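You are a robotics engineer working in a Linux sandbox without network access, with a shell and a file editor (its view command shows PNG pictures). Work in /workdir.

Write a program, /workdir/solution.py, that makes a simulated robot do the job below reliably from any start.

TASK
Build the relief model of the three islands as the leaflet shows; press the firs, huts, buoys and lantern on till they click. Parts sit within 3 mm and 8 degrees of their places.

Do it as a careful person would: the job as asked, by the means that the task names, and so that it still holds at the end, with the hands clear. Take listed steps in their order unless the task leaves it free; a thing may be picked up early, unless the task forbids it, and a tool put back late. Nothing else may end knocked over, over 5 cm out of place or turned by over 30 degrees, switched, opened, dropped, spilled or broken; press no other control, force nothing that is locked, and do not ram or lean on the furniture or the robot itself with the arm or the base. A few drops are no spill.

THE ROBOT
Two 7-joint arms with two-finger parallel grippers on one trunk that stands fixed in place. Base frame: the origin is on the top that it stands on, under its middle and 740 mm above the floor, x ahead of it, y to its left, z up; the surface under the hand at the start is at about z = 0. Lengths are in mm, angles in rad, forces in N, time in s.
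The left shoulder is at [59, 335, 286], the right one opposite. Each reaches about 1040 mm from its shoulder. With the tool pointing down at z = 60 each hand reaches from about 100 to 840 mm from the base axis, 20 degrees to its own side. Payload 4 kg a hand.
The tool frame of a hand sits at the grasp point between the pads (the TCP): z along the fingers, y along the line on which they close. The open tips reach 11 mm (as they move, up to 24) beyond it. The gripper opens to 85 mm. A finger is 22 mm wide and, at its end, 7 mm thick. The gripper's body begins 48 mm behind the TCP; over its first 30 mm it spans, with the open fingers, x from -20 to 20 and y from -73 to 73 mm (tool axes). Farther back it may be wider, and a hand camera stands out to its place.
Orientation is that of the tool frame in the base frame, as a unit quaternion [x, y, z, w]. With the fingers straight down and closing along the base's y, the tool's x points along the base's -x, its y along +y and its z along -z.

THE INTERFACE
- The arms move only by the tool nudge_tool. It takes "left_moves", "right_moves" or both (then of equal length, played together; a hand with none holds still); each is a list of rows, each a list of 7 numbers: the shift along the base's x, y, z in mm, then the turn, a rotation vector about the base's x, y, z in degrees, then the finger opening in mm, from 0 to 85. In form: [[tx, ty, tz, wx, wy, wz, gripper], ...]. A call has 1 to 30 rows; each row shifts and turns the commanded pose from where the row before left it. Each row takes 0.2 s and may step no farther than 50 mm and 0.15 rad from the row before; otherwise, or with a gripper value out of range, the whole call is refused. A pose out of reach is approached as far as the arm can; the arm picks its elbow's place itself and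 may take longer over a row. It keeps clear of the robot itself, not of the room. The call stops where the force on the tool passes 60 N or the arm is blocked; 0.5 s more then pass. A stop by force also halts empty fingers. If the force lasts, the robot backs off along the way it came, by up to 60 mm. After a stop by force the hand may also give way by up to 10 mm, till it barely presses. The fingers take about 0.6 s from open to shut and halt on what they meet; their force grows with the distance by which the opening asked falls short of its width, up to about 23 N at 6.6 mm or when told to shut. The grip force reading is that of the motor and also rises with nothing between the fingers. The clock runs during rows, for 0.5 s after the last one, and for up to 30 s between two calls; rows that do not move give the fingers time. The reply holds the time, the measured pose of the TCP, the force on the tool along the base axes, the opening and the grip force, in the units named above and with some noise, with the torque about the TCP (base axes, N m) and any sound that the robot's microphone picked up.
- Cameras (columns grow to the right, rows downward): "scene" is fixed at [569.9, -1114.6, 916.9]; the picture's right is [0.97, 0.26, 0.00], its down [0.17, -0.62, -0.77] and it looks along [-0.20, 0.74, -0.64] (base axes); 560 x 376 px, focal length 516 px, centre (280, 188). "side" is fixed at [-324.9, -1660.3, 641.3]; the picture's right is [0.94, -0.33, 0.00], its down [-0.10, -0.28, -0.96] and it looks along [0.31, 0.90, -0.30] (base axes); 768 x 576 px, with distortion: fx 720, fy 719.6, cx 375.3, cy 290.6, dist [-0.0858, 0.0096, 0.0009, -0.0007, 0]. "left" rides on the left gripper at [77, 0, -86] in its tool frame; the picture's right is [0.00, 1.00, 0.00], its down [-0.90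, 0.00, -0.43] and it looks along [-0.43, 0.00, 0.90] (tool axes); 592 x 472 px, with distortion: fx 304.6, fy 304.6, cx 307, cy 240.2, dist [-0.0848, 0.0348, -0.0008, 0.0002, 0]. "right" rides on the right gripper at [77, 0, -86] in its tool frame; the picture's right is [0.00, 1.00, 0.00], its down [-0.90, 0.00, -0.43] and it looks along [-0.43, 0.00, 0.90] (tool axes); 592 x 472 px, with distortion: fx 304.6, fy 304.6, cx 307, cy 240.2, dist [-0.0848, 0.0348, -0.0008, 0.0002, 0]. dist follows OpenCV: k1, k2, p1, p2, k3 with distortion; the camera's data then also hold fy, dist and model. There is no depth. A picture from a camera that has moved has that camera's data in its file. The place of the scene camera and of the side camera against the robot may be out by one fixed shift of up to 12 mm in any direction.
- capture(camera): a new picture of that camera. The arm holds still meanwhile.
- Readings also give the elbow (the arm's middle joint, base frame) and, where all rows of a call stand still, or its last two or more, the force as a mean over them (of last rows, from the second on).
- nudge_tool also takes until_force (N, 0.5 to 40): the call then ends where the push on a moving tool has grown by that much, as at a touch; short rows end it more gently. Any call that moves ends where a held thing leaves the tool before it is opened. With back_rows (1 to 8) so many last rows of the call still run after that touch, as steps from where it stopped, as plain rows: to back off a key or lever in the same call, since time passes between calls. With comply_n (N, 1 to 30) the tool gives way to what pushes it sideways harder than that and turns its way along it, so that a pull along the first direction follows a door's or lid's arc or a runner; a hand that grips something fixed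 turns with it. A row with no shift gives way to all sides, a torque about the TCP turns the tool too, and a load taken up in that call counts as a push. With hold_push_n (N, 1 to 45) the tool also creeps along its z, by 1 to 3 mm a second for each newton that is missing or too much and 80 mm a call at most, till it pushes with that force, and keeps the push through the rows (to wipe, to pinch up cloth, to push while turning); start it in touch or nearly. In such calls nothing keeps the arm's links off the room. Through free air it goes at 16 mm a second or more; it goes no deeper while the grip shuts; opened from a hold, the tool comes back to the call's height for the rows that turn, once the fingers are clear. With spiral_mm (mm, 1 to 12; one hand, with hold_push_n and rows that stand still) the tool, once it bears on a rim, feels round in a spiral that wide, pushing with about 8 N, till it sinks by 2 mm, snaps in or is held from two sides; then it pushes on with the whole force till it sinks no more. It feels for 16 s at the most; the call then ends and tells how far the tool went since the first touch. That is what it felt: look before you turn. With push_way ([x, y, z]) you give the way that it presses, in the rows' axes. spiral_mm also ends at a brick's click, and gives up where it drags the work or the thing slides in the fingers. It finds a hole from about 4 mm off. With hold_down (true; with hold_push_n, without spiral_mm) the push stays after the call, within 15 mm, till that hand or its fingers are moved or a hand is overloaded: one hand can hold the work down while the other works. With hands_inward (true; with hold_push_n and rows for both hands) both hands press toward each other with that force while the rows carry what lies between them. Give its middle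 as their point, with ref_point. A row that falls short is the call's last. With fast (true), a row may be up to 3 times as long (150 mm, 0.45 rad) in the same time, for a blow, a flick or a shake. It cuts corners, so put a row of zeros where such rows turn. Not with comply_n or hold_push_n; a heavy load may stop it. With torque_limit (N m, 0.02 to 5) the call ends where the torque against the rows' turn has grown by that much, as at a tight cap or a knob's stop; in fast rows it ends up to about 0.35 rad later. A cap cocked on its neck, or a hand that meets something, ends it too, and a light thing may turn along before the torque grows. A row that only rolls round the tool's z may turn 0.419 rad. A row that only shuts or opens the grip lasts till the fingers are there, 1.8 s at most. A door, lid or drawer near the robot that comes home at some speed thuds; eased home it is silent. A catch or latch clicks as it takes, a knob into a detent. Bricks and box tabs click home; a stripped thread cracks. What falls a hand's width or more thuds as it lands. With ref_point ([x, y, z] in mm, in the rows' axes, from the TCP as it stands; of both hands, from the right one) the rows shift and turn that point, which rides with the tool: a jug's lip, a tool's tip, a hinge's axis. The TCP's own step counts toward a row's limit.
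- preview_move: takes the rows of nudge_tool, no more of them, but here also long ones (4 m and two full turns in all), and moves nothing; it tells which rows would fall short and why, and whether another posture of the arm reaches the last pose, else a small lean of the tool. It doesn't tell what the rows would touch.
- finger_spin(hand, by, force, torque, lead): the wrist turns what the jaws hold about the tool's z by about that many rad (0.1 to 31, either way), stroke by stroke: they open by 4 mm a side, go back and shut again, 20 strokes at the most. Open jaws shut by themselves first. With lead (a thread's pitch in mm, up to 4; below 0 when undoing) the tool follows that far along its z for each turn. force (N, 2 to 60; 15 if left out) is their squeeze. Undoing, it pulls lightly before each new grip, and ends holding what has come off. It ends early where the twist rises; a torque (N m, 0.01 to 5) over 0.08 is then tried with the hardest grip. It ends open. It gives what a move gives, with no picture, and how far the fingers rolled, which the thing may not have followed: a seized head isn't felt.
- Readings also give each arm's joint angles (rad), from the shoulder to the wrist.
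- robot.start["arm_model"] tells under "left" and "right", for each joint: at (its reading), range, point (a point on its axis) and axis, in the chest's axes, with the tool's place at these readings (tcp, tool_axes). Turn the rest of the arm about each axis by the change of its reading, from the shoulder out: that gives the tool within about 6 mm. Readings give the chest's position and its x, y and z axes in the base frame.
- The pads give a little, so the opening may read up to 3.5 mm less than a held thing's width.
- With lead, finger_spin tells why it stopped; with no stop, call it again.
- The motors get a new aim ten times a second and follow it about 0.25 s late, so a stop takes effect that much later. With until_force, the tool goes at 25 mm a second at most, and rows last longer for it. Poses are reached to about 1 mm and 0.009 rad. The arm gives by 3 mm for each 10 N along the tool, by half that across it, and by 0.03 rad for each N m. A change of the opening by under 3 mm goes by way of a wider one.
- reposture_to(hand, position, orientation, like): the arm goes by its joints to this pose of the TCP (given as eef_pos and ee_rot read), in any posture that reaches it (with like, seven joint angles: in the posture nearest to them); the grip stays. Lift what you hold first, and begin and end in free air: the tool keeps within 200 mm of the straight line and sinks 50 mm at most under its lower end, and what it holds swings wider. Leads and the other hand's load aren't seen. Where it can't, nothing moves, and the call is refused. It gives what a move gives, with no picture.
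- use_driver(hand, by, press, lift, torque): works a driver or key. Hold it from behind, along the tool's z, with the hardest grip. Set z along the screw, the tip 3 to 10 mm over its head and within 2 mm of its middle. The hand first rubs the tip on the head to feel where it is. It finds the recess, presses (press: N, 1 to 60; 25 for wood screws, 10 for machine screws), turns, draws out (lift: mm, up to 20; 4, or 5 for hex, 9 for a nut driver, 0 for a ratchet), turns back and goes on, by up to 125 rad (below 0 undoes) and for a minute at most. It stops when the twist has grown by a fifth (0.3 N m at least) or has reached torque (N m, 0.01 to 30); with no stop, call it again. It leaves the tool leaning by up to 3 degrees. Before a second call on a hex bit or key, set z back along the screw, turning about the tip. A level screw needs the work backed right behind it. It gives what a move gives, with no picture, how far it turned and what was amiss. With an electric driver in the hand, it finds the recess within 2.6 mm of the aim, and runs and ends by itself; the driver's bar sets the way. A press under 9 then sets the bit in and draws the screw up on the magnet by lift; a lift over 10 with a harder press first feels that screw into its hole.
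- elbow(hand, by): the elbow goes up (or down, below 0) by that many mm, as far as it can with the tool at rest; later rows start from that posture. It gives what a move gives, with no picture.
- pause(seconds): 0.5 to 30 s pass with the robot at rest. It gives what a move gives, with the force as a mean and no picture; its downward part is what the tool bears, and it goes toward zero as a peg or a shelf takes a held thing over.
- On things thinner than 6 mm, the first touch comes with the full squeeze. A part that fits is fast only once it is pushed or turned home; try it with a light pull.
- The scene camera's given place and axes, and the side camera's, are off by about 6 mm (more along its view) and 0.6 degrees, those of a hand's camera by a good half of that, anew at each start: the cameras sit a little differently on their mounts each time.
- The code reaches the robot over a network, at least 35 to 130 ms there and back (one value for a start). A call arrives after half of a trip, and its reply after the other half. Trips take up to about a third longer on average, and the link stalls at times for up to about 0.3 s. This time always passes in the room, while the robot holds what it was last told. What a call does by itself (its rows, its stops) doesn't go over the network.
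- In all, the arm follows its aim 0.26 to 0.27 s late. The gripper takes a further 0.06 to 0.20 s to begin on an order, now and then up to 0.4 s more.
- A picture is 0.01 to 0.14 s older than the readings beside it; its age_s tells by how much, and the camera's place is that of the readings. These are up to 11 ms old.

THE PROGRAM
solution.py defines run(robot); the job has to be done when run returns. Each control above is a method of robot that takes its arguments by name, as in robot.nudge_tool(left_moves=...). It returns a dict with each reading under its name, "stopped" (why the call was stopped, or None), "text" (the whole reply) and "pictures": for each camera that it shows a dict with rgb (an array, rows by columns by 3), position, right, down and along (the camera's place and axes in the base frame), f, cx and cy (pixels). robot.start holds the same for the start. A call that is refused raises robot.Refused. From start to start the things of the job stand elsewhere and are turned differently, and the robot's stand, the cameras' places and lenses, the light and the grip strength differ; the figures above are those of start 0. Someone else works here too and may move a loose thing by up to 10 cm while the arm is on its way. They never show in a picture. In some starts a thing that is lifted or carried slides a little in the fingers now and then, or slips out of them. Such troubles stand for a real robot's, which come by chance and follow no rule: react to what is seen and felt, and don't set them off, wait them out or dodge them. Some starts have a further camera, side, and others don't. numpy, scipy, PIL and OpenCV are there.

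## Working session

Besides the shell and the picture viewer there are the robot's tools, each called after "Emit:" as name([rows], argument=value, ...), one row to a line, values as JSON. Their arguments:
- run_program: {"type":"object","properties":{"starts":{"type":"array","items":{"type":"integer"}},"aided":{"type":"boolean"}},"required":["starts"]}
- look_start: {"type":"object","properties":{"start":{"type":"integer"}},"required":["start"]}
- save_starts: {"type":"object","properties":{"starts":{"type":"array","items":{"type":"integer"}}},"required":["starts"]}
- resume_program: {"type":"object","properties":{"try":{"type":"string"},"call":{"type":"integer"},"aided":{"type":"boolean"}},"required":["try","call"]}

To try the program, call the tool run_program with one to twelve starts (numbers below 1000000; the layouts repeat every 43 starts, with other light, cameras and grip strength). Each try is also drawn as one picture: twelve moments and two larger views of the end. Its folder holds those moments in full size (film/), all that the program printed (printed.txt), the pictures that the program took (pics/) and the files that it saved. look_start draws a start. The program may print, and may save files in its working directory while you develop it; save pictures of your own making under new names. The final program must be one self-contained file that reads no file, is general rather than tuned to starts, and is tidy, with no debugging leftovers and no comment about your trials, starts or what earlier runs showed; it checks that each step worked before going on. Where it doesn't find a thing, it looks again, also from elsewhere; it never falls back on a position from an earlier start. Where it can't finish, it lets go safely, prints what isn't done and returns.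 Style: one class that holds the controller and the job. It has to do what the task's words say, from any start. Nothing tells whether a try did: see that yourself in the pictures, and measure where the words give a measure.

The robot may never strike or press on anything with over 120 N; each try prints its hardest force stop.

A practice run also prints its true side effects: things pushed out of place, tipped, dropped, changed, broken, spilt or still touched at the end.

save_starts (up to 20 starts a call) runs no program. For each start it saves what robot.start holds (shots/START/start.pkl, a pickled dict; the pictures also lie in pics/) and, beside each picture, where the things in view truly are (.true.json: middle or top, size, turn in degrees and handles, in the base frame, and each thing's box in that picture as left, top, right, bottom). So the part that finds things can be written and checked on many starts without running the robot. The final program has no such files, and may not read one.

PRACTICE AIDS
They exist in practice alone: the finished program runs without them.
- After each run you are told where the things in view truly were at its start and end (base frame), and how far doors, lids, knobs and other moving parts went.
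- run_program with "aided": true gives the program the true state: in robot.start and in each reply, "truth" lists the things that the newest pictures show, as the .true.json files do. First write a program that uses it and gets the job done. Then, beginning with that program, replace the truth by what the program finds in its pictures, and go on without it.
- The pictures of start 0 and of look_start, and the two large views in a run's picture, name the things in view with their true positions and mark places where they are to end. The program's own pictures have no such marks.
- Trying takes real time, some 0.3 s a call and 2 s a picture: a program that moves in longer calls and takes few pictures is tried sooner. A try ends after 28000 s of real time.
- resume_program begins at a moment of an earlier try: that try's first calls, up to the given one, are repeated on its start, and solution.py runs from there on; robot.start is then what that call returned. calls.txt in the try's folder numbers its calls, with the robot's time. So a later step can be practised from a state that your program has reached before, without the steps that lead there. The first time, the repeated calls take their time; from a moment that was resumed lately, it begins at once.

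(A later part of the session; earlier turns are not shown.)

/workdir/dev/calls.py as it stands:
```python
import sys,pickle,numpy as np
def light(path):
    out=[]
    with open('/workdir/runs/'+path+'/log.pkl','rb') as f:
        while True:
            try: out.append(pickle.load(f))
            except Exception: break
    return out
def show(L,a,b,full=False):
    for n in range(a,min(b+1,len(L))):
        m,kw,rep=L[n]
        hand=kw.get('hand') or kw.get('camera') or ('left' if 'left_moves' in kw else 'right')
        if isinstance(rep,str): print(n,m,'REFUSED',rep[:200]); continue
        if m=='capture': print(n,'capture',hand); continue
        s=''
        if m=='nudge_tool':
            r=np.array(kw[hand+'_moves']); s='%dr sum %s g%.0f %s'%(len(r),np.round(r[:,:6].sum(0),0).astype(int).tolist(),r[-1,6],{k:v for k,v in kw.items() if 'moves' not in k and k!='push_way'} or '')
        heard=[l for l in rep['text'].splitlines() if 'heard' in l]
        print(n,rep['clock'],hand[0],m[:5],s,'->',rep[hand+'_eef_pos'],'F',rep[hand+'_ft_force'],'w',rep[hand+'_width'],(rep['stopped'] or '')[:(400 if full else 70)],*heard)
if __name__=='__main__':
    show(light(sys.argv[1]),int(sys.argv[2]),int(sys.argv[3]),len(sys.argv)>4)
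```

```bash
cd /workdir; head -c 9000 runs/026_start204/trace.txt; ls runs/026_start204
```

```text
    STEP long sand 62.80 25
    confirm 0.86 0.88 [-0.7 -0.1 -0. ] 0.78
    plan right seat 4.56 [21.2  1.2 25.1] 30.00 30.00 [ 226.9 -379.9    5.5] 0.95
    pick [0.1 0.1 0.3] -0.39
    INJECT [ 314.9 -376.1   73.5]
Setback: the long sand left the fingers. 84.9 35
    confirm 0.87 1.00 [-0.3  0.5 -0. ] 0.69
    plan right seat 4.24 [26.7  0.9 25. ] 22.00 22.00 [ 267.  -379.3    5.5] 0.95
    pick [-0.2 -0.4 -0.2] -0.73
    grip 0.80 [-0.6 -0.8  0.3] 0.81 [-0.6 -0.8  0.3] 0.64 0.00
    board 0.76 0.43 [-48.2   9.4] 1.60
    grip 0.81 [ 0. -0.  0.] 0.83 [-0.1  0.   0.1] 0.53 0.00
    board 0.81 0.40 [0.3 0.1] 0.04
    feel [-0.4  0.5 -0.1] [-0.7  0.2 -4.8] (np.False_, np.False_, True) [-0.1  0.1 -1.7]
    low 0.09 [-0.3  0.4] [-0.3 -0.1  0.3] 
    board 0.81 0.46 [ 0.2 -0. ] 0.06
    seen 0.80 1.00 [-0.1  0.6 -0.7]
    STEP oval sand 134.50 59
    confirm 0.86 1.00 [-0.1  0.5 -0. ] 0.70
    plan right seat 1.45 [-6.8  0.5 22.8] 0.00 0.00 [491.9  62.7   5.5] 0.95
    pick [-0.5  1.  -0. ] -0.56
    grip 0.84 [-0.5  0.  -0. ] 0.83 [-0.5  0.   0. ] 0.05 0.00
    board 0.87 0.21 [0.2 0.7] -0.01
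    feel [-0.1 -0.3 -0.6] [ 2.2 -0.2 -1.9] (np.False_, np.False_, True) [ 0.3  0.4 -0.9]
    low -0.08 [ 0.2 -0.1] [-1.   0.4  0.9] 
    board 0.88 0.35 [ 0.1 -0.4] -0.00
    seen 0.90 1.00 [ 0.   0.6 -1.4]
    STEP round sand 167.30 76
    confirm 0.86 1.00 [-0.3 -0.3 -0. ] 0.80
    plan left seat 3.62 [-7.1  0.1 24.1] 15.00 15.00 [483.1 232.7   5.5] 0.95
    pick [-0.1 -0.2  0.2] -0.04
    grip 0.74 [-1.9  0.2  0.5] 0.75 [-2.   0.2  0.8] 0.22 0.00
    board 0.93 0.30 [-0.9  0.4] -0.04
    feel [ 0.1 -0.  -0.5] [-2.4 -1.8  1. ] (np.False_, np.False_, False) [ 0.3  0.2 -1.3]
    low -0.13 [-0.1 -0.5] [ 0.7 -0.8  0.6] 
    board 0.92 0.28 [ 0.  -0.1] 0.08
    seen 0.87 1.00 [-0.1 -0.3 -0.7]
    STEP long meadow 252.40 106
    confirm 0.91 1.00 [-0.9 -0.3 -0. ] 0.83
    plan left seat 1.05 [17.8  1.3 23.9] 0.00 0.00 [ 476.5 -125.9    5.5] 0.95
    pick [ 0.4  0.  -0.2] 0.49
    grip 0.75 [-0.3 -0.4 -0.1] 0.86 [-0.5 -0.3  0. ] 0.28 0.00
    board 0.84 0.24 [ 1.  -0.9] -0.10
    feel [-0.9  1.8 -0.3] [ 0.6  1.2 -2.7] (np.False_, np.False_, True) [ 0.3  0.1 -1.5]
    low 0.09 [-0.2  1. ] [-0.1  0.   0.6] 
    board 0.89 0.36 [0.1 0.3] 0.03
    seen 0.79 1.00 [-0.3  0.1  1.1]
    STEP oval meadow 285.30 123
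    confirm 0.86 1.00 [-1.4  0.5 -0. ] 0.79
    plan left seat 1.42 [-1.6  0.7 25.9] 7.00 7.00 [ 463.  -289.8    5.5] 0.95
    pick [-0.2  0.3 -0.3] -0.44
    grip 0.85 [-1.2  0.  -0.2] 0.87 [-1.2 -0.1 -0.1] 0.76 0.00
    board 0.86 0.26 [0.5 0.6] -0.09
    feel [-0.4  0.  -0.2] [ 1.   2.2 -2. ] (np.False_, np.False_, True) [-0.1  0.2 -1.6]
    low -0.07 [-0.3 -0.2] [-1.3  0.8 -0.1] 
    board 0.88 0.33 [-0.2  0.4] 0.05
    seen 0.90 1.00 [-0.3 -0.  -0.8]
    STEP round meadow 317.40 140
    confirm 0.87 1.00 [-0.2  0.  -0. ] 0.80
    plan left seat 4.01 [-6.6  0.2 25.8] 15.00 15.00 [ 339.3 -325.2    5.5] 0.95
    pick [0.4 0.5 0.1] 0.09
    grip 0.86 [-0.  0.  0.] 0.87 [-0.1  0.1  0.1] 0.65 0.00
    board 0.90 0.25 [-1.4 -0.5] 0.04
    feel [-0.1 -0.  -0.1] [-3.   1.6  1.1] (np.False_, np.False_, False) [-0.5 -0.4 -2. ]
    low 0.09 [-0.4 -0.2] [0.5 0.4 0.4] 
    board 0.92 0.26 [ 0.1 -0.1] 0.01
    seen 0.73 1.00 [-0.4 -0.1  0.3]
    STEP round rock 356.90 158
    confirm 0.86 1.00 [-1.1  0.8 -0. ] 0.79
    plan right seat 2.97 [ 3.5 -0.3 24.9] 0.00 0.00 [ 453.  -491.     5.5] 0.95
    pick [0.1 0.6 0.5] -0.29
    grip 0.87 [0.  0.1 0. ] 0.88 [0. 0. 0.] 0.58 0.00
    board 0.94 0.33 [ 0.5 -0. ] -0.38
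    feel [-0.1  0.8 -0.5] [ 1.  -0.7 -0.6] (np.False_, np.False_, False) [-0.7  0.1 -2. ]
    low 47.00 [-0.4  0.2] [ 0.2  0.9 -0.6] 
    feel [-2.9  1.4  1.1] [-3.3 -0.8  2. ] (np.True_, np.True_, False) [ 0.3  0.  -1.5]
    low -0.30 [-0.5  0.4] [ 0.4 -0.3  0.6] 
    board 0.93 0.32 [ 0.2 -0.2] 0.05
    seen 0.71 1.00 [-0.1  0.3 -3.2]
    STEP long forest 407.90 181
    confirm 0.84 1.00 [-0.4  0.  -0. ] 0.75
    plan right seat 1.71 [ 0.8  0.6 24.8] 0.00 0.00 [379.5 126.8   5.5] 0.95
    pick [ 0.1 -0.1 -0. ] -0.72
    grip 0.65 [-0.2  0.5  0.1] 0.84 [-1.   0.6  1.4] 0.77 0.00
    SLID
    board 0.85 0.27 [ 0.1 -0. ] -0.02
    feel [-1.7  1.7  1.7] [-0.4  3.6 -1. ] (np.False_, np.False_, True) [-0.3  0.3 -1.4]
    low -1.14 [0.1 0.8] [0.  0.3 0.2] 
    board 0.91 0.33 [ 0.1 -0.2] -0.02
    seen 0.67 1.00 [-0.2  0.1 -0.3]
    STEP long hilltop 447.10 198
    confirm 0.87 1.00 [ 0.2  0.8 -0. ] 0.79
    plan right seat 1.20 [ 0.1  0.5 25.7] 0.00 0.00 [140.3 -50.7   5.5] 0.95
    pick [-0.8 -0.2 -0. ] -1.24
    INJECT [285.1  -2.  108.7]
Setback: the long hilltop left the fingers. 466.9 208
    board 0.83 0.23 [ 0.3 -0.1] 0.08
    examine [269.5  10.3  18. ] 0.76 1.00 [264.4  18.2  23.6] 1.74
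    confirm 0.71 1.00 [ 0.5 -0.5 -0. ] 1.00
    plan right relay 6.87 [-27.    1.2  26.2] 0.00 1.74 [264.9  17.6  23.6] 1.00
    pick [1.  1.7 0.1] -2.90
    put down 1.09 [330.  115.1   0. ] 0.00 1.48
    confirm 0.94 1.00 [-4.  -4.4 -0. ] 0.50
    plan right seat 1.34 [ 0.1  0.5 25.7] 0.00 0.00 [326.  110.6   5.5] 0.95
    pick [ 0.3  0.1 -0.4] -1.04
    grip 0.78 [-0.2  0.3 -0. ] 0.77 [-0.2  0.3  0. ] 0.34 0.00
    board 0.88 0.25 [-1.5 -0.9] 0.56
    feel [-1.8  1.7  0.9] [-1.   2.6  4.1] (np.False_, np.False_, True) [-0.3 -0.2 -2. ]
    low 0.01 [-0.3  0.6] [-0.7 -0.5  0.2] 
    board 0.90 0.33 [-0.1 -0.2] 0.03
    seen 0.71 1.00 [ 0.2  0.5 -1.4]
    STEP tower 581.50 248
    confirm 0.89 1.00 [-1.1  0.9 -0. ] 0.78
    plan right seat 1.03 [ 0.  0. 26.] 0.00 0.00 [ 438.6 -394.2   22.2] 0.95
    pick [-0.2 -0.4  0.3] -2.80
    INJECT [ 285.1 -205.1  152.3]
Setback: the tower left the fingers. 607.6 258
    board 0.85 0.26 [-0.1  1. ] 0.04
    examine [ 290.3 -143.4   18. ] 0.79 1.00 [ 289.6 -143.5   28.9] 94.56
    confirm 0.75 1.00 [ 0.1  0.2 -0. ] 1.00
    plan right relay 7.58 [ 11.5 -18.2  28.9] 30.00 64.56 [ 289.7 -143.4   28.9] 1.00
    pick [-0.3 -0.  -0.3] -1.37
    put down 1.82 [ 465. -140.    0.] 0.00 64.50
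    confirm 0.90 1.00 [-0.1 -0.4 -0. ] 0.50
    plan right seat 1.02 [ 0.  0. 26.] 0.00 0.00 [ 464.9 -140.4   22.2] 0.95
    pick [-0.6  0.7 -0. ] -2.50
    grip 0.86 [-0.8  0.  -0.3] 0.90 [-0.8  0.  -0. ] 0.57 0.00
    board 0.90 0.29 [ 0.2 -0.4] -0.04
    feel [ 0.8 -2.2  0.5] [ 1.3 -0.   5.1] (np.False_, np.False_, False) [-0.1  0.1 -1.4]
    low -0.24 [-0.3 -0.5] [ 0.4 -1.4  0.4] 
    board 0.91 0.29 [0.1 0.2] 0.01
    seen 0.81 1.00 [-0.   0.  -0.4]
    STEP lantern 735.80 303
    confirm 0.90 1.00 [ 0.2 -0.1  0. ] 0.87
    plan right seat 1.39 [ 0.   0.  26.3] 0.00 0.00 [356.6 218.5  10.5] 0.95
    pick [0.6 0.2 0.7] -0.50
    grip 0.85 [-0.3  0.4 -0.1] 0.83 [-0.4  0.4  0. ] 0.63 0.00
    board 0.90 0.29 [-0.2 -0.5] 0.01
    feel [0.2 0.  0. ] [ 0.9 -2.6 -1. ] (np.False_, np.False_, False) [-0.3 -0.6 -1.5]
    low 0.18 [-0.  -0.3] [1.2 0.7 0.7] heard: snap
    board 0.92 0.29 [0.1 0.3] 0.03
    seen 0.87 1.00 [-0.   0.   1.1]
    STEP fir 771.20 321
    confirm 0.89 1.00 [-0.1  0.7 -0. ] 0.71
    plan right seat 5.17 [-6.1  0.  28.6] 30.00 30.00 [  91.1 -208.3   18.8] 0.95
    pick [-0.2  0.2 -0.4] -0.10
    grip 0.77 [-1.1  0.1  0.3] 0.78 [-1.   0.   0.4] 1.84 0.00
    board 0.88 0.18 [-0.2 -0.4] -0.02
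    grip 0.80 [-0.  -0.1 -0. ] 0.81 [ 0.2 -0.1  0.1] 2.04 0.00
    board 0.92 0.16 [ 0.4 -0.4] -0.07
    feel [2.4 0.5 0.6] [ 1.8 -0.3 -0.2] (np.False_, np.False_, False) [ 0.  -0.  -1.4]
    low 0.19 [0.7 0.1] [1.3 0.8 0.7] heard: snap
    board 0.94 0.20 [-0.4  0.2] 0.14
    seen 0.91 1.00 [0.4 0.1 0. ]
    STEP fir 809.50 341
    confirm 0.90 1.00 [ 0.  -0.3 -0. ] 0.85
    plan right seat 1.88 [ 0.   0.  26.3] 0.00 0.00 [ 344.4 -429.2   18.8] 0.95
    pick [ 0.2 -0.1 -0.4] -0.20
    grip 0.90 [-1.1 -0.  -0.1] 0.90 [-1.4 -0.1  0.5] 1.01 0.00
    board 0.84 0.34 [0.5 0.5] 0.04
    feel [ 0.5 -0.2 -0.2] [-0.5 -0.9  1. ] (np.False_, np.False_, False) [-0.2 -0.4 -1.7]
    low 0.07 [ 0.3 -0.3] [ 0.4 -0.1  0.8] heard: snap
    board 0.92 0.35 [-0.3 -0.4] 0.04
    seen 0.92 1.00 [ 0.1 -0.   0.7]
    STEP fir 849.90 360
    confirm 0.93 1.00 [ 1.1  0.2 -0. ] 0.76
    plan right seat 2.14 [ 0.   0.  26.3] 0.00 0.00 [ 89.5 125.6  18.8] 0.95
    pick [-0.5 -0.1 -0.6] 0.00
    grip 0.79 [-0.3  0.1  0. ] 0.66 [-0.8  0.  -0. ] 3.75 0.00
    board 0.87 0.26 [-0.2  0.1] -0.07
    feel [-0.3  0.6  0.1] [ 0.5  5.2 -2. ] (np.False_, np.False_, False) [ 0.1  0.6 -1.6]
    low 0.01 [0.1 0.8] [-1.2  0.8  0. ] heard: snap
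    board 0.92 0.30 [ 0.2 -0.3] -0.14
    seen 0.90 1.00 [0.1 0.3 0.5]
    STEP hut 892.80 379
    confirm 0.86 1.00 [ 0.  -0.1 -0. ] 0.79
    plan right seat 0.21 [ 0.  0. 26.] 0.00 0.00 [425.6  48.8  13.4] 0.95
    pick [-0.4 -0.  -0.8] -0.40
    grip 0.92 [-0.8  0.2  0. ] 0.92 [-1.   0.2  0.2] 0.47 0.00
    board 0.84 0.28 [0.6 0.1] 0.04
    feel [-1.4  0.1  0.5] [ 0.8 -3.3 -1. ] (np.False_, np.False_, False) [-0.2  0.1 -1.5]
    low 0.12 [-1.2  0.5] [-1.9  2.7 -0.7] heard: snap
    board 0.90 0.35 [-0.4 -0. ] 0.04
    seen 0.85 1.00 [-0.calls.txt
cases.pkl
film
film.png
log.pkl
pics
printed.txt
sol_used.py
solution.py
trace.txt
```

```bash
cd /workdir/dev; python3 calls.py 026_start204 0 48 | cut -c1-200
```

```text
0 0.0 r start  -> [410.9, -206.4, 380.0] F [-0.1, 0.5, 0.5] w 85.0 
1 4.8 l repos  -> [386.8, 532.9, 333.0] F [-0.3, 0.1, 0.6] w 85.4 
2 7.6 l repos  -> [61.1, 681.6, 338.7] F [0.7, 0.1, 0.5] w 85.4 
3 10.1 r repos  -> [370.0, -150.0, 306.7] F [-0.4, -0.1, -1.5] w 85.0 
4 12.5 r repos  -> [336.1, -121.8, 276.9] F [-0.3, -0.2, 0.9] w 85.0 
5 capture right
6 27.2 r repos  -> [332.1, -94.9, 198.7] F [0.5, 0.6, 0.7] w 85.0 
7 capture right
8 32.9 r repos  -> [314.8, -120.5, 237.3] F [-0.8, -0.1, -0.2] w 85.0 
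9 capture right
10 38.8 r repos  -> [332.7, -149.8, 178.6] F [-0.9, -0.6, 0.5] w 85.0 
11 capture right
12 44.7 r repos  -> [295.0, -374.1, 253.8] F [-0.2, -0.2, 0.8] w 85.0 
13 47.4 r repos  -> [139.7, -440.2, 296.4] F [0.9, 0.0, -0.7] w 85.0 
14 capture right
15 50.6 r repos  -> [459.9, -440.0, 296.1] F [0.8, -0.1, -0.1] w 85.0 
16 capture right
17 53.9 r repos  -> [459.7, -120.4, 295.8] F [0.1, 0.1, 0.8] w 85.0 
18 capture right
19 56.5 r repos  -> [413.3, 138.2, 286.0] F [-0.4, 0.2, -0.5] w 85.0 
20 capture right
21 58.8 r repos  -> [250.3, 123.1, 300.8] F [-0.2, 0.3, 0.1] w 85.0 
22 60.4 r repos  -> [128.3, 124.0, 286.2] F [-0.1, 0.4, 0.0] w 85.0 
23 capture right
24 62.8 r repos  -> [100.3, -120.5, 296.2] F [0.3, -0.8, 0.7] w 85.0 
25 capture right
26 64.9 r nudge 2r sum [0, 0, 0, 0, 0, 0] g70  -> [100.3, -120.8, 296.0] F [-0.6, 0.1, -0.3] w 70.4 
27 68.7 r repos  -> [244.1, -225.6, 185.4] F [0.4, -0.4, 0.9] w 69.9 
28 72.4 r repos  -> [229.3, -384.0, 100.2] F [0.2, -0.5, 0.6] w 69.9 
29 capture right
30 74.3 r repos  -> [228.6, -384.1, 40.0] F [0.0, 0.7, -1.1] w 69.9 
31 76.8 r nudge 9r sum [0, 0, -15, 0, 0, 0] g70 {'until_force': 4} -> [228.7, -383.8, 25.4] F [0.1, -0.9, 0.1] w 69.9 
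32 78.2 r nudge 2r sum [0, 0, 0, 0, 0, 0] g0  -> [228.7, -383.9, 25.4] F [-0.4, 0.0, -0.1] w 53.5 
33 80.6 r nudge 9r sum [0, 0, 12, 0, 0, 0] g0 {'until_force': 10} -> [228.5, -384.0, 37.0] F [0.7, -0.5, -0.8] w 53.5 
34 83.3 r nudge 7r sum [86, 8, 36, -2, 0, 1] g68  -> [315.4, -375.8, 72.2] F [0.6, 0.3, -1.4] w 68.2 
35 84.9 r nudge 2r sum [0, 0, 0, 0, 0, 0] g0  -> [315.2, -376.1, 72.7] F [-0.5, -0.3, -0.1] w 0.2 
36 86.2 r nudge 2r sum [0, 0, 0, 0, 0, 0] g9  -> [315.2, -376.2, 72.6] F [0.2, 0.4, -0.3] w 9.7 
37 89.6 r nudge 14r sum [0, 0, 38, 0, 0, 0] g9 {'until_force': 10} -> [315.1, -376.1, 111.2] F [-0.7, -0.2, 0.4] w 9.7 
38 91.3 r nudge 2r sum [0, 0, 0, 0, 0, 0] g85  -> [315.0, -376.0, 111.0] F [0.3, 0.5, -0.4] w 85.2 
39 94.9 r repos  -> [315.1, -362.4, 227.8] F [0.4, 0.2, 0.0] w 85.2 
40 capture right
41 97.3 r nudge 2r sum [0, 0, 0, 0, 0, 0] g70  -> [315.0, -362.4, 227.5] F [0.4, -0.3, 0.2] w 70.1 
42 100.6 r repos  -> [268.8, -389.3, 99.7] F [0.0, -0.1, 1.2] w 70.1 
43 capture right
44 102.7 r repos  -> [269.0, -388.9, 40.1] F [0.5, 0.0, -0.2] w 70.1 
45 105.2 r nudge 9r sum [0, 0, -15, 0, 0, 0] g70 {'until_force': 4} -> [269.1, -389.5, 24.7] F [0.9, 0.5, 0.3] w 70.1 
46 107.0 r nudge 2r sum [0, 0, 0, 0, 0, 0] g0  -> [268.8, -389.4, 24.8] F [0.2, 0.5, 0.5] w 53.1 
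47 109.4 r nudge 9r sum [0, 0, 12, 0, 0, 0] g0 {'until_force': 10} -> [268.8, -388.2, 36.6] F [-0.3, 0.3, -0.4] w 53.1 
48 115.5 r nudge 24r sum [113, 297, 81, 0, 0, 4] g0  -> [380.7, -91.8, 117.0] F [0.3, -0.6, -0.4] w 53.1 
```

```bash
cd /workdir; cat src/f_plan.py; sed -n 1,420p src/g_builder.py
```

```text
# ---------------------------------------------------------------- grasps and room

WIDE_OPEN = 85.0
NEARLY_SHUT = 6.0
TIP_GAP = 2.0
PITCHES = (0, 7, -7, 15, -15, 22, -22, 30, -30, 37, -37, 45, -45)
ROLLS = (0, 10, -10, 22, -22, 35, -35)
CELL = 5.0
TABLE = lattice(np.arange(-150, 850, CELL), np.arange(-1400, 1000, CELL), 0)
STANDS_FROM = 430.0
POST_FOOT = 52.0


def pinch(outline, x, heading):
    """Where pads at x that close across the heading meet an outline, and how far apart."""
    place = frame((x, 0, 0), heading)
    local = apply(inverse(place), ring(subdivided(outline, 1.0), 0))
    across = local[np.abs(local[:, 0]) < PAD_HALF, 1]
    return place @ frame((0, (across.max() + across.min()) / 2, 0)), np.ptp(across)


def bite(outline, place, pad):
    """How far down its sides a part is gripped, by pads with these points in the frame place."""
    x, y, _ = apply(inverse(place), ring(subdivided(outline, 1.0), 0)).T
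    fronts = [np.where(np.abs(x - pad[:, :1]) < 0.6, side * y, -1e3).max(1) for side in (1, -1)]
    return LAYER_HEIGHT - max(pad[front > front.max() - 0.5, 2].min() for front in fronts)


def make_grasps(shape):
    """The ways to hold an upright part, as poses of the tool in its frame, the best first."""
    if shape.turned:
        seats = [(np.eye(4), 2 * shape.high[0], 0.0)]
    else:
        seats, length = [], shape.high[0] - shape.low[0]
        for offset in (0, -6, 6, -12, 12, -18, 18, -26, 26):
            if abs(offset) < 0.28 * length:
                place, width = min((pinch(shape.outline, shape.middle[0] + offset, heading)
                                    for heading in range(-16, 17, 2)), key=lambda seat: seat[1])
                seats += [(place @ frame(yaw=flip), width, abs(offset) / 12) for flip in (0, 180)]
    grasps = []
    for place, width, cost in seats:
        tip = finger_tip(width)
        pad = lattice(np.linspace(-PAD_HALF, PAD_HALF, 23), np.linspace(tip - 22, tip, 23), 0)
        for pitch in PITCHES:
            turn = spin((0, np.radians(pitch), 0)) @ DOWNWARD
            points = pad.reshape(-1, 3)[:, (0, 2, 1)] @ turn.T
            tcp = (TIP_GAP - points[:, 2].min()) * UP
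            touching = points[(points + tcp)[:, 2] < LAYER_HEIGHT]
            tcp[0] = -touching[:, 0].mean()
            pose, depth = place @ frame(tcp, turn=turn), bite(shape.outline, place, touching + tcp)
            if depth > 4 and gap_to(gripper_hull(round(width), 2), pose, shape.skin) > 5:
                total = cost + abs(pitch) / 10 + max(7 - depth, 0) / 3
                grasps.append(Record(pose=pose, width=width, cost=total, outlook=total))
    return sorted(grasps, key=lambda grasp: grasp.cost)


def pad_seats(points, size):
    """Where pads that close along y hold a cloud of points firmly.

    Yields the TCP, the opening and how far the finger tips reach over the faces that they press.
    """
    x, y, z = points.T
    for offset in np.arange(-8, 9) * max(size / 18, 2.5):
        inner, outer = np.abs(x - offset) < PAD_HALF - 2.5, np.abs(x - offset) < PAD_HALF + 1
        if not inner.any():
            continue
        depths = z[outer].min() + np.arange(0, 33, 1.5)
        above = z <= depths[:, None]
        high, widest = (np.where(above & strip, y, -1e3).max(1) for strip in (inner, outer))
        low, lowest = (np.where(above & strip, y, 1e3).min(1) for strip in (inner, outer))
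        for tip in range(2, len(depths) - 1):
            width = widest[tip + 1] - lowest[tip + 1]
            reach = 1.5 * (high[:tip] - low[:tip] > width - 1.5).sum()
            if 3 <= reach <= 10.5 and 9 < width < WIDE_OPEN - 9:
                yield ((offset, (high[tip] + low[tip]) / 2, depths[tip] - finger_tip(width)),
                       width, reach)


def loose_grasps(shape, pose):
    """The ways to hold a part that lies anyhow, in order of how well they can set it upright."""
    middle = apply(pose, shape.middle)
    points = apply(pose, np.unique(shape.edges.points.round(1), axis=0)) - middle
    ahead = pose[:3, 2 if shape.turned or abs(pose[2, 0]) > 0.8 else 0]
    grasps = []
    for heading, roll, pitch in product(range(0, 360, 15), ROLLS, [*range(-45, 61, 15), 70]):
        turn = Rotation.from_euler('ZXY', (np.degrees(np.arctan2(ahead[1], ahead[0])) + heading,
                                           roll, pitch), degrees=True).as_matrix() @ DOWNWARD
        across = np.abs(turn[:, 1] @ pose[:3, :3]).clip(0, 1)
        skew = np.degrees(np.arcsin(across[2]) if shape.turned else np.arccos(across.max()))
        if skew > (14 if shape.turned else 32):
            continue
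        for tcp, width, reach in pad_seats(points @ turn, shape.size):
            tool = frame(middle + turn @ tcp, turn=turn)
            if lowest_point([gripper_hull(round(width + spare)) for spare in (0, 9)], tool) > 1.5:
                lever = np.linalg.norm((tool[:2, 3] + finger_tip(width) * turn[:2, 2] - middle[:2]))
                grasp = Record(pose=inverse(pose) @ tool, width=width)
                grasp.cost = (skew / 8 + abs(roll) / 12 + abs(pitch) / 30 + lever / 25
                              + max(9 - reach, 0) / 2.5)
                grasp.outlook = grasp.cost + min((cost for cost, _ in releases(shape, grasp)),
                                                 default=np.inf)
                grasps.append(grasp)
    return [grasp for grasp in sorted(grasps, key=lambda grasp: grasp.outlook)
            if gap_to(gripper_hull(round(grasp.width), 1), grasp.pose, shape.skin) > 3]


def touches(shape, pose):
    """The ways to set the tips of the nearly shut fingers on top of a part, given as grasps."""
    points = apply(pose, shape.skin)
    crest, grasps = points[points[:, 2] > points[:, 2].max() - 2], []
    spread = np.outer((0, 1, -1), 0.33 * np.ptp(crest @ pose[:3, 0]) * pose[:3, 0])
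    for offset, lean, yaw, roll in product(spread[:3 if shape.kind in OUTLINES else 1],
                                           (0, 20, 35, 50), range(0, 360, 30), (0, 180)):
        turn = Rotation.from_euler('ZYZ', (yaw, lean, roll), degrees=True).as_matrix() @ DOWNWARD
        tip = turn @ (-PAD_HALF * np.sign(turn[2, 0].round(2)), 0, finger_tip(NEARLY_SHUT))
        tool = frame(crest.mean(0) + offset - tip, turn=turn)
        cost = lean / 10 + np.linalg.norm(offset) / 25
        grasps.append(Record(pose=inverse(pose) @ tool, width=NEARLY_SHUT, cost=cost, outlook=cost))
    return sorted(grasps, key=lambda grasp: grasp.cost)


def releases(shape, grasp):
    """Poses, with costs, in which a held part can be let go on the table, as upright as may be.

    Where the hand is in the way, the part leans or hangs a little and falls into place.
    """
    safe = 70 if shape.kind in OUTLINES else 20 if shape.turned else 35
    hulls = [gripper_hull(round(min(grasp.width + spare, WIDE_OPEN))) for spare in (0, 16)]
    x, y, z = unit(np.cross(UP, grasp.pose[:3, 2]) + (1e-6, 0, 0))
    cross = np.array([(0, -z, y), (z, 0, -x), (-y, x, 0)])
    for lean in range(0, int(min(185 - tilt_of(grasp.pose), 101)), 10):
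        angle = np.radians(lean)
        turn = np.eye(3) + np.sin(angle) * cross + (1 - np.cos(angle)) * cross @ cross
        foot = shape.vertices[np.argmin(shape.vertices @ turn[2])]
        pose = frame(foot * (1, 1, 0) - turn @ foot, turn=turn)
        drop = max(1.5 - lowest_point(hulls, pose @ grasp.pose), 0)
        if drop < 8:
            slope = max(120 - lean - tilt_of(grasp.pose), 0) / 20
            yield lean / 12 + 5 * (lean > safe) + drop / 2 + slope, shifted(pose, drop * UP)


def cheapest(*plans):
    return min(filter(None, plans), key=lambda plan: plan.cost, default=None)


def turned_copies(pose, count=24):
    return [pose @ frame(yaw=yaw) for yaw in np.arange(count) * 360 / count]


def look_poses(base, target, reach, slant):
    """Tool poses, with costs, whose camera sees the target from that far and past the fingers."""
    sight = CAMERA_IN_TOOL[:3, 3] + reach * unit(np.array([-slant, 0, 1]))
    across = np.cross(unit((target - base) * (1, 1, 0)), UP)
    for lean, yaw in product((0, 15, -15, 30, -30, 45), range(0, 360, 30)):
        turn = spin(across * np.radians(lean)) @ frame(yaw=yaw)[:3, :3] @ DOWNWARD
        yield abs(lean) / 10, frame(target - turn @ sight, turn=turn)


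def bare_table(view, known):
    """The cells of the table that the view shows bare.

    Those that only the known pixels hide count too, where they are seen steeply from above.
    """
    def shows(mask):
        return sample(mask.view(np.uint8), project(view, TABLE), cv2.INTER_NEAREST) > 0

    clean = ndimage.binary_opening(colour_mask(view, 'table') | known, np.ones((3, 3)))
    labels, _ = ndimage.label(clean)
    wide = (np.bincount(labels.ravel()) > 2500)[labels] & clean
    reach = np.linalg.norm(TABLE - view.pose[:3, 3], axis=-1)
    steepness = np.where(shows(known), 1.45, 2.6)
    return shows(wide) & (reach < np.minimum(steepness * view.pose[2, 3], SIGHT))


def at_cell(values, point):
    """The value for a point in a map of the table; 0 beyond the map."""
    cell = (point - TABLE[0, 0])[None, None, :2] / CELL
    return sample(values, cell, cv2.INTER_NEAREST)[0, 0]


def overlap(part, other):
    """Whether two sightings claim the same piece of the table."""
    if np.linalg.norm((part.middle - other.middle)[:2]) > 150:
        return False
    hulls = [cv2.convexHull(apply(each.pose, each.shape.vertices)[:, :2].astype(np.float32))
             for each in (part, other)]
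    return cv2.intersectConvexConvex(*hulls)[0] > 0.25 * min(map(cv2.contourArea, hulls))


def unknown_things(free):
    """Points that cover whatever may stand where the table has not been seen bare.

    Small things are low. Large ones at the back are leaflet stands, which rise toward the wall.
    """
    taken = ndimage.binary_opening(~free, np.ones((2, 2)))
    rim = TABLE[taken & ~ndimage.binary_erosion(taken, iterations=6, border_value=1)]
    points = [rim + z * UP for z in (10, 20, 30)]
    large = ~ndimage.binary_opening(free, np.ones((4, 4))) & (TABLE[..., 0] > STANDS_FROM)
    large = ndimage.binary_opening(large, np.ones((15, 15)))
    rows = np.flatnonzero(large.any(1))
    fronts = np.full(len(free), np.inf)
    fronts[rows] = TABLE[rows, large[rows].argmax(1), 0]
    for depth in range(0, 141, 10):
        spread = 2 * int((10 + 0.3 * depth) / CELL) + 1
        edge = ndimage.minimum_filter1d(fronts, spread) + depth
        for back in range(0, 160 - depth, 10):
            shows = ndimage.maximum_filter1d(edge, 5) > edge + back if back else np.isfinite(edge)
            points.append(ring(np.c_[edge + back, TABLE[:, 0, 1]][shows], 20 + 1.9 * depth))
    return np.vstack(points)


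def by_post(part):
    """Whether a part lies so near the camera's post that its crossbar hangs over the fingers."""
    return part is not None and part.middle[0] < 123 and abs(part.middle[1]) < 76


def backed_off(tool, by, aslant):
    return shifted(tool, -by * tool[:3, 2] if aslant else by * UP)


# The camera's post between the arms: its foot, its clamp, its crossbar and the leaning pole.
CROSSBAR = rectangle(240, 54, -46)
TRUNK = np.vstack([skin(circle(POST_FOOT), 0, 46), skin(rectangle(76, 66), 46, 90),
                   skin(CROSSBAR, 88, 110),
                   *(ring(circle(22, -0.25 * (z - 110)), z) for z in range(110, 800, 20))])
UNDER_CROSSBAR = skin(CROSSBAR, 0, 88)
ARM_FOOT = skin(circle(56), 0, 330, spacing=6)


# ---------------------------------------------------------------- the robot and its job

LINK_RADIUS = 50.0
ARM_BERTH = 78.0
HOVER = 75.0
CLEARING = 22.0
AWKWARD = 7.0
ATTEMPTS = 14


class ReliefBuilder:
    """Controls the robot and builds the model.

    A setback raises RuntimeError and is followed by another attempt at the step.
    """

    def __init__(self, robot):
        self.robot = robot
        self.setbacks = (RuntimeError, ValueError, cv2.error, robot.Refused)
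        self.reading = robot.start
        self.sounds = ''
        self.arms = [self.set_up_arm(hand) for hand in ('right', 'left')]
        self.working = self.arms[0]
        self.shapes = {kind: make_part(kind) for kind in dict.fromkeys(step[0] for step in STEPS)}
        self.grasps = {kind: make_grasps(shape) for kind, shape in self.shapes.items()}
        self.board_shape, self.peg_shape = make_board()
        self.board = None
        self.steps = [make_step(*step) for step in STEPS]
        self.parts = []
        self.last_seen = {}
        self.bare = np.zeros(TABLE.shape[:2], bool)
        self.unknown = None

    def set_up_arm(self, hand):
        arm = make_arm(self.reading['arm_model'][hand], np.array(self.reading['chest position']))
        arm.hand = hand
        arm.aim, arm.opening, arm.load = self.tool(arm), WIDE_OPEN, None
        arm.mount, arm.calibrated, arm.parked = CAMERA_IN_TOOL, False, False
        arm.gains, arm.biases = [], []
        arm.errand, arm.source, arm.shunned, arm.reluctance = None, None, [], 2.0
        return arm

    # ------------------------------------------------------------ readings and plain moves

    def tool(self, arm):
        turn = Rotation.from_quat(self.reading[arm.hand + '_ee_rot']).as_matrix()
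        return frame(self.reading[arm.hand + '_eef_pos'], turn=turn)

    def joints(self, arm):
        return np.array(self.reading[arm.hand + '_joint angles'])

    def width(self, arm):
        return float(np.clip(self.reading[arm.hand + '_width'], 0, WIDE_OPEN))

    def take_reply(self, arm, reply, aim):
        """Notes a move's reply and tells whether the move ran to its end."""
        self.reading = reply
        self.sounds += ''.join(line for line in reply['text'].splitlines() if 'heard' in line)
        arm.aim = self.tool(arm) if reply['stopped'] else aim
        if arm.load and self.width(arm) < 0.4 * arm.load.width:
            load, arm.load, arm.errand = arm.load, None, arm.source
            self.last_seen[load.kind] = arm.aim[:3, 3]
            raise RuntimeError(f'the {load.kind} left the fingers')
        return not reply['stopped']

    def follow(self, arm, poses, **options):
        """Takes the tool through the poses, one in each row; tells whether it got to the last."""
        for first in range(0, len(poses), 30):
            way = [arm.aim, *poses[first:first + 30]]
            rows = [np.r_[(b - a)[:3, 3], np.degrees(spin_vector(b[:3, :3] @ a[:3, :3].T)),
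                          arm.opening].tolist() for a, b in zip(way, way[1:])]
            reply = self.robot.nudge_tool(**{arm.hand + '_moves': rows}, **options)
            if not self.take_reply(arm, reply, way[-1]):
                return False
        return True

    def glide(self, arm, goal, step=30.0, **options):
        return self.follow(arm, between(arm.aim, goal, step), **options)

    def advance(self, arm, shift, force):
        """Shifts the tool, slowly at first and at last, till it meets that force."""
        length = np.linalg.norm(shift)
        slow = min(8 / length, 0.4)
< truncated lines 314-368 >
...= self.parking_posture(other) if planned else self.joints(other)
        hand = apply(tool_at(other, joints), [(0, 0, -20), (0, 0, -70), (50, 0, -110)])
        points = np.vstack([apply(pose, shape.skin) for shape, pose in self.known_things(without)]
                           + [self.unknown, TRUNK, ARM_FOOT + arm.base]
                           + ([] if by_post(without) else [UNDER_CROSSBAR]))
        return Record(by_y=points[points[:, 1].argsort()].T.copy(),
                      high=cKDTree(points[points[:, 2] > 35]),
                      other=cKDTree(np.vstack([arm_balls(other, joints)[0], hand])),
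                      wall=TABLE[0, self.bare.sum(0) > 20, 0].max(initial=640))

    def link_gaps(self, arm, joints, room):
        balls = arm_balls(arm, joints)[:, 11:-2]
        gaps = np.min([room.high.query(balls, distance_upper_bound=150)[0], balls[..., 2],
                       room.other.query(balls)[0] - ARM_BERTH, room.wall - balls[..., 0]], axis=0)
        return gaps.min(1) - LINK_RADIUS

    def hand_gap(self, tool, hulls, room, standing=False):
        """The gap between the hulls of a hand and the room.

        For a hand that is standing on something, whatever is lower than its tips doesn't count.
        """
        corners = apply(tool, np.vstack([hull.corners for hull in hulls]))
        (back, right, lowest), (front, left, _) = corners.min(0), corners.max(0)
        x, _, z = strip = room.by_y[:, slice(*room.by_y[1].searchsorted((right - 40, left + 40)))]
        floor = lowest - (1 if standing else 40)
        points = strip.T[(x > back - 40) & (x < front + 40) & (z > floor)]
        camera = apply(tool, CAMERA_IN_TOOL[:3, 3])
        return min(np.inf if standing and lowest > 1 else lowest, room.wall - 30 - camera[0],
                   *(gap_to(hull, tool, points) for hull in hulls),
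                   gap_to(hulls[0], tool, room.other.data, ARM_BERTH + 40) - ARM_BERTH)

    def hulls(self, arm):
        """The hulls of the hand as it is now, and of its load."""
        return [gripper_hull(round(self.width(arm)))] + ([arm.load.hull] if arm.load else [])

    def way_margin(self, arm, postures, room):
        """How safe the way through the postures is: infinite if it is roomy, below 0 if blocked.

        Near its ends a way needs little more room than there is at these ends.
        """
        path = np.vstack([np.linspace(a, b, int(np.abs(b - a).max() / 0.06) + 2)
                          for a, b in zip(postures, postures[1:])])
        tools, gaps = forward(arm, path)[0], self.link_gaps(arm, path, room)
        if gaps.min() < min(0, gaps[0] - 5, gaps[-1] - 5):
            return gaps.min()
        gaps = np.minimum(gaps, [self.hand_gap(tool, self.hulls(arm), room) for tool in tools])
        gone = np.cumsum([0, *np.linalg.norm(np.diff(tools[:, :3, 3], axis=0), axis=1)])
        wanted = np.minimum(gaps[0] + 0.2 * gone, gaps[-1] + 0.2 * (gone[-1] - gone))
        wanted = np.minimum(0.8 * wanted - 3, 25)
        return np.inf if (gaps >= wanted).all() else (gaps - np.minimum(wanted, 0.4 * wanted)).min()

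    def travel(self, arm, goal, joints):
        """Takes the arm to the goal by the most direct way that is clear."""
        room, best, way = self.room_for(arm), 0, None
        for number, option in enumerate(ways_between(arm, self.joints(arm), joints)):
            margin = self.way_margin(arm, option, room)
            if margin > best:
                best, way = margin, option
            if best == np.inf or number > 8 and best > 3:
                break
        if way is None:
            raise RuntimeError(f'the {arm.hand} arm has no clear way')
        stops = np.vstack([np.linspace(a, b, int(abs(b[0] - a[0]) / 1.2) + 2)[1:]
                           for a, b in zip(way, way[1:])])
        arm.parked = False
        for posture in stops[:-1]:
            self.jump(arm, tool_at(arm, posture), posture)
        self.jump(arm, goal, joints)

    def clear_height(self, arm, tool, room):
        """The least height of the tool at which the hand and its load pass over things."""
        hulls = self.hulls(arm)
        tool = shifted(tool, (16 - lowest_point(hulls, tool)) * UP)
        while tool[2, 3] < 260:
            gap = self.hand_gap(tool, hulls, room)
            if gap > 11:
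                return tool[2, 3]
            tool = shifted(tool, max(12 - gap, 5) * UP)
        return np.inf

    def low_way(self, arm, goal, joints):
        """Tool poses that take the load toward the goal, low over the table; or None."""
        room, start = self.room_for(arm), self.joints(arm)
        span = (goal - arm.aim)[:3, 3]
        best, way = np.inf, None
        for bulge in (0, 60, -60, 120, -120, 200, -200):
            count = max((np.linalg.norm(span) + 2 * abs(bulge)) / 20,
                        np.abs(joints - start).max() / 0.08)
            shares = np.linspace(0, 1, int(count) + 2)[:, None]
            postures = start + shares * (joints - start)
            tools = forward(arm, postures)[0]
            tools[:, :3, 3] += ((1 - shares) * (arm.aim - tools[0])[:3, 3]
                                + bulge * np.sin(np.pi * shares) * unit(np.cross(span, UP)))
            heights = np.array([self.clear_height(arm, tool, room) for tool in tools])
            heights[[0, -1]] = np.maximum(heights[[0, -1]], (arm.aim[2, 3], goal[2, 3]))
            tools[:, 2, 3] = heights = ndimage.maximum_filter1d(heights, 5)
            if heights.sum() < best:
                postures, solved = solve_joints(arm, tools, postures)
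                if solved.all() and self.link_gaps(arm, postures, room).min() > 5:
                    best, way = heights.sum(), tools
        return way

    def carry(self, arm, station):
        """Takes the load to above the station; low where that can be done, as it might fall."""
        way = self.low_way(arm, station.above, station.joints)
        if way is None:
            self.glide(arm, shifted(arm.aim, max(100 - arm.aim[2, 3], 0) * UP))
            self.travel(arm, station.above, station.joints)
            return
        way = [arm.aim, way[0], *way, way[-1], station.above]
        if not self.follow(arm, [pose for a, b in zip(way, way[1:]) for pose in between(a, b)]):
            raise RuntimeError(f'the {arm.hand} arm was stopped on its way')

    def parking_posture(self, arm):
        """The arm swung out to its own side, high over the table."""
        posture = CARRY_POSTURE.copy()
        posture[0] = np.sign(arm.base[1] * arm.axes[0, 2]) * np.pi / 2
        posture[6] = np.clip(self.joints(arm)[6], -2.5, 2.5)
        return posture

    def park(self, arm):
        if not arm.parked:
            posture = self.parking_posture(arm)
            self.travel(arm, tool_at(arm, posture), posture)
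            arm.parked = True

    def work_with(self, arm):
        for other in self.arms:
            if other is not arm:
                self.park(other)
        self.working = arm

    # ------------------------------------------------------------ looking

    def look(self, arm, picture=None):
        """A view from the hand's camera."""
        picture = picture or self.robot.capture(camera=arm.hand)['pictures'][arm.hand]
        gain = table_gain(picture['rgb'])
        arm.gains += [] if gain is None else [gain]
        usual = np.median(arm.gains or [np.ones(3)], axis=0)
        exposure = 1 if gain is None else np.clip((gain / usual).mean(), 0.87, 1.15)
        view = make_view(picture, usual * exposure)
        tool = view.pose @ inverse(CAMERA_IN_TOOL)
        arm.biases.append(tool[:3, 3] - self.tool(arm)[:3, 3])
        view.tool = shifted(tool, -np.median(arm.biases, axis=0))
        view.pose = view.tool @ arm.mount
        hide_fingers(view, view.tool, self.width(arm))
        return view

    def look_at(self, target, reach, arms=None, heading=None, slant=0.2):
        """Brings a camera over the target and returns its view; None if no arm gets there."""
        options, rooms = [], {}
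        for arm in arms or self.arms:
            rooms[arm.hand] = self.room_for(arm, planned=True)
            costs, poses = zip(*look_poses(arm.base, target, reach, slant))
            for cost, pose, posture, solved in zip(costs, poses, *solve_joints(arm, poses)):
                cost += 0.3 * abs(posture[6] - self.joints(arm)[6]) + 3 * (arm is not self.working)
                if heading is not None:
                    cost += abs((heading_of(pose) - heading + 180) % 360 - 180) / 15
                options += [(cost, arm, pose, posture)] if solved else []
        for _, arm, pose, posture in sorted(options, key=lambda option: option[0]):
            if (self.hand_gap(pose, [gripper_hull(WIDE_OPEN)], rooms[arm.hand]) > 30
                    and self.link_gaps(arm, posture, rooms[arm.hand])[0] > 20):
                try:
                    self.work_with(arm)
                    self.grip(arm, WIDE_OPEN)
                    self.travel(arm, pose, posture)
                except self.setbacks:
                    continue
                return self.look(arm)
        return None

    def match_board(self, view, pose, spread, reaches):
        view = covered(view, [(self.peg_shape, pose), *self.built(pose)])
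        return fit([view], self.board_shape, pose, spread, reaches)

    def track_board(self, view):
        """Updates the board's pose from a view of a calibrated camera; tells whether it could."""
        flat = (4, 4, 0.01, 0.01, 0.01, 2)
        match = self.match_board(view, self.board, flat, (8, 4, 2.5, 2))
        if match.score < 0.7:
            starts = self.board, find_board(view, self.board_shape)[1]
            match = best_of([match] + [self.match_board(view, pose, flat, (20, 14, 8, 4, 2.5, 2))
                                       for pose in starts])
        self.debug('board', match.score, match.share, (match.pose - self.board)[:2, 3], heading_of(match.pose) - heading_of(self.board))
        if match.score >= 0.5:
            self.board = match.pose
        return match.score >= 0.5

    def locate_board(self):
        """Finds the board roughly, in the first pictures or else by looking along the table."""
        pictures = self.robot.start['pictures']
        views = [self.look(arm, pictures[arm.hand]) for arm in self.arms]
        for name in sorted(pictures.keys() - {arm.hand for arm in self.arms}):
            gain = table_gain(pictures[name]['rgb'])
            views += [] if gain is None else [make_view(pictures[name], gain)]
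        for y in (-150, 150, -450, 450, -750, -300, 0, -600, 300, 0):
            score, pose = max((find_board(view, self.board_shape) for view in views if view),
                              key=lambda found: found[0])
            if score > 0.38:
                self.board = pose
                return
            views.append(self.look_at(np.array([300.0, y, 0]), 400))
        raise RuntimeError('the board was not found')

    def find_board_again(self):
        for heading in (0, 120, 240):
            view = self.look_at(self.board[:3, 3], 380, self.calibrated_arms(), heading)
            if view and self.track_board(view):
                return

    def calibrated_arms(self):
        return [arm for arm in self.arms if arm.calibrated]

    def calibrate(self, arm):
        """Finds how the hand's camera sits, from views of the board from several sides."""
        loose = (5, 5, 4, 0.6, 0.6, 2)
        sightings = []
        first = heading_of(self.tool(arm))
        for turn, reach in ((0, 370), (90, 290), (180, 330), (270, 270), (45, 300), (225, 350),
                            (135, 380), (315, 340)):
            view = self.look_at(self.board[:3, 3], reach, [arm], first + turn)
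            if view is None:
                continue
            match = self.match_board(view, self.board, loose, (10, 6, 4, 2.5, 2))
            if match.score < 0.5:
                match = self.match_board(view, find_board(view, self.board_shape)[1], loose,
                                         (16, 10, 6, 4, 2.5, 2))
            if match.score < 0.5:
                continue
            self.board = frame(match.pose[:3, 3] * (1, 1, 0), heading_of(match.pose))
            sightings = sightings[-3:] + [(view, match.edges)]
            if len(sightings) == 4:
                views, edges = zip(*sightings)
                board, mount, error = solve_mount(edges, self.board, arm.mount)
                if error < 0.5:
                    self.board, arm.mount, arm.calibrated = board, mount, True
                    for view in views:
                        view.pose = view.tool @ mount
                        self.take_stock(view)
                    return
        arm.reluctance += 6
        raise RuntimeError(f'the {arm.hand} camera could not be calibrated')

    # ------------------------------------------------------------ the loose parts

    def is_on_board(self, point):
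        return (np.abs(apply(inverse(self.board), point)[:2]) < np.array(BOARD_SIZE) / 2).all()

    def note_part(self, match, quality, astray=False):
        """Lists a part, unless a better sighting claims its place.

        A part is astray if it doesn't stand upright on the table.
        """
        found = Record(kind=match.shape.kind, shape=match.shape, pose=match.pose, astray=astray,
                       middle=apply(match.pose, match.shape.middle), quality=quality)
        rivals = [part for part in self.parts if overlap(part, found)
                  and (part.shape.key == found.shape.key or not (part.astray or astray))]
        if all(quality > part.quality for part in rivals):
            self.drop_parts(rivals)
            self.parts.append(found)

    def drop_parts(self, parts):
        self.last_seen.update((part.kind, part.middle) for part in parts)
        self.parts = [part for part in self.parts if not any(part is other for other in parts)]

    def take_stock(self, view, least=0.5):
        """Updates the list of upright parts and the map of the bare table from a view."""
        self.drop_parts([part for part in self.parts if is_gone(view, part.shape, part.pose)])
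        listed = [part for part in self.parts
                  if not part.astray and in_sight(view, part.shape, part.pose)]
        matches = [fit_resting(view, part.shape, part.pose) for part in listed]
        self.drop_parts([part for part, match in zip(listed, matches)
                         if match.score > 0.7 and not overlap(part, match)])
        sure = [part for part in self.parts if part.astray]
        sure += [match for match in matches if match.score > 0.75]
        explained = covered(view, [(self.board_shape, self.board),
                                   *((each.shape, each.pose) for each in sure)]).hidden
        wanted = dict.fromkeys(step.kind for step in self.steps if not step.done)
        matches += detect(view, [self.shapes[kind] for kind in wanted], explained)
        for match in matches:
```

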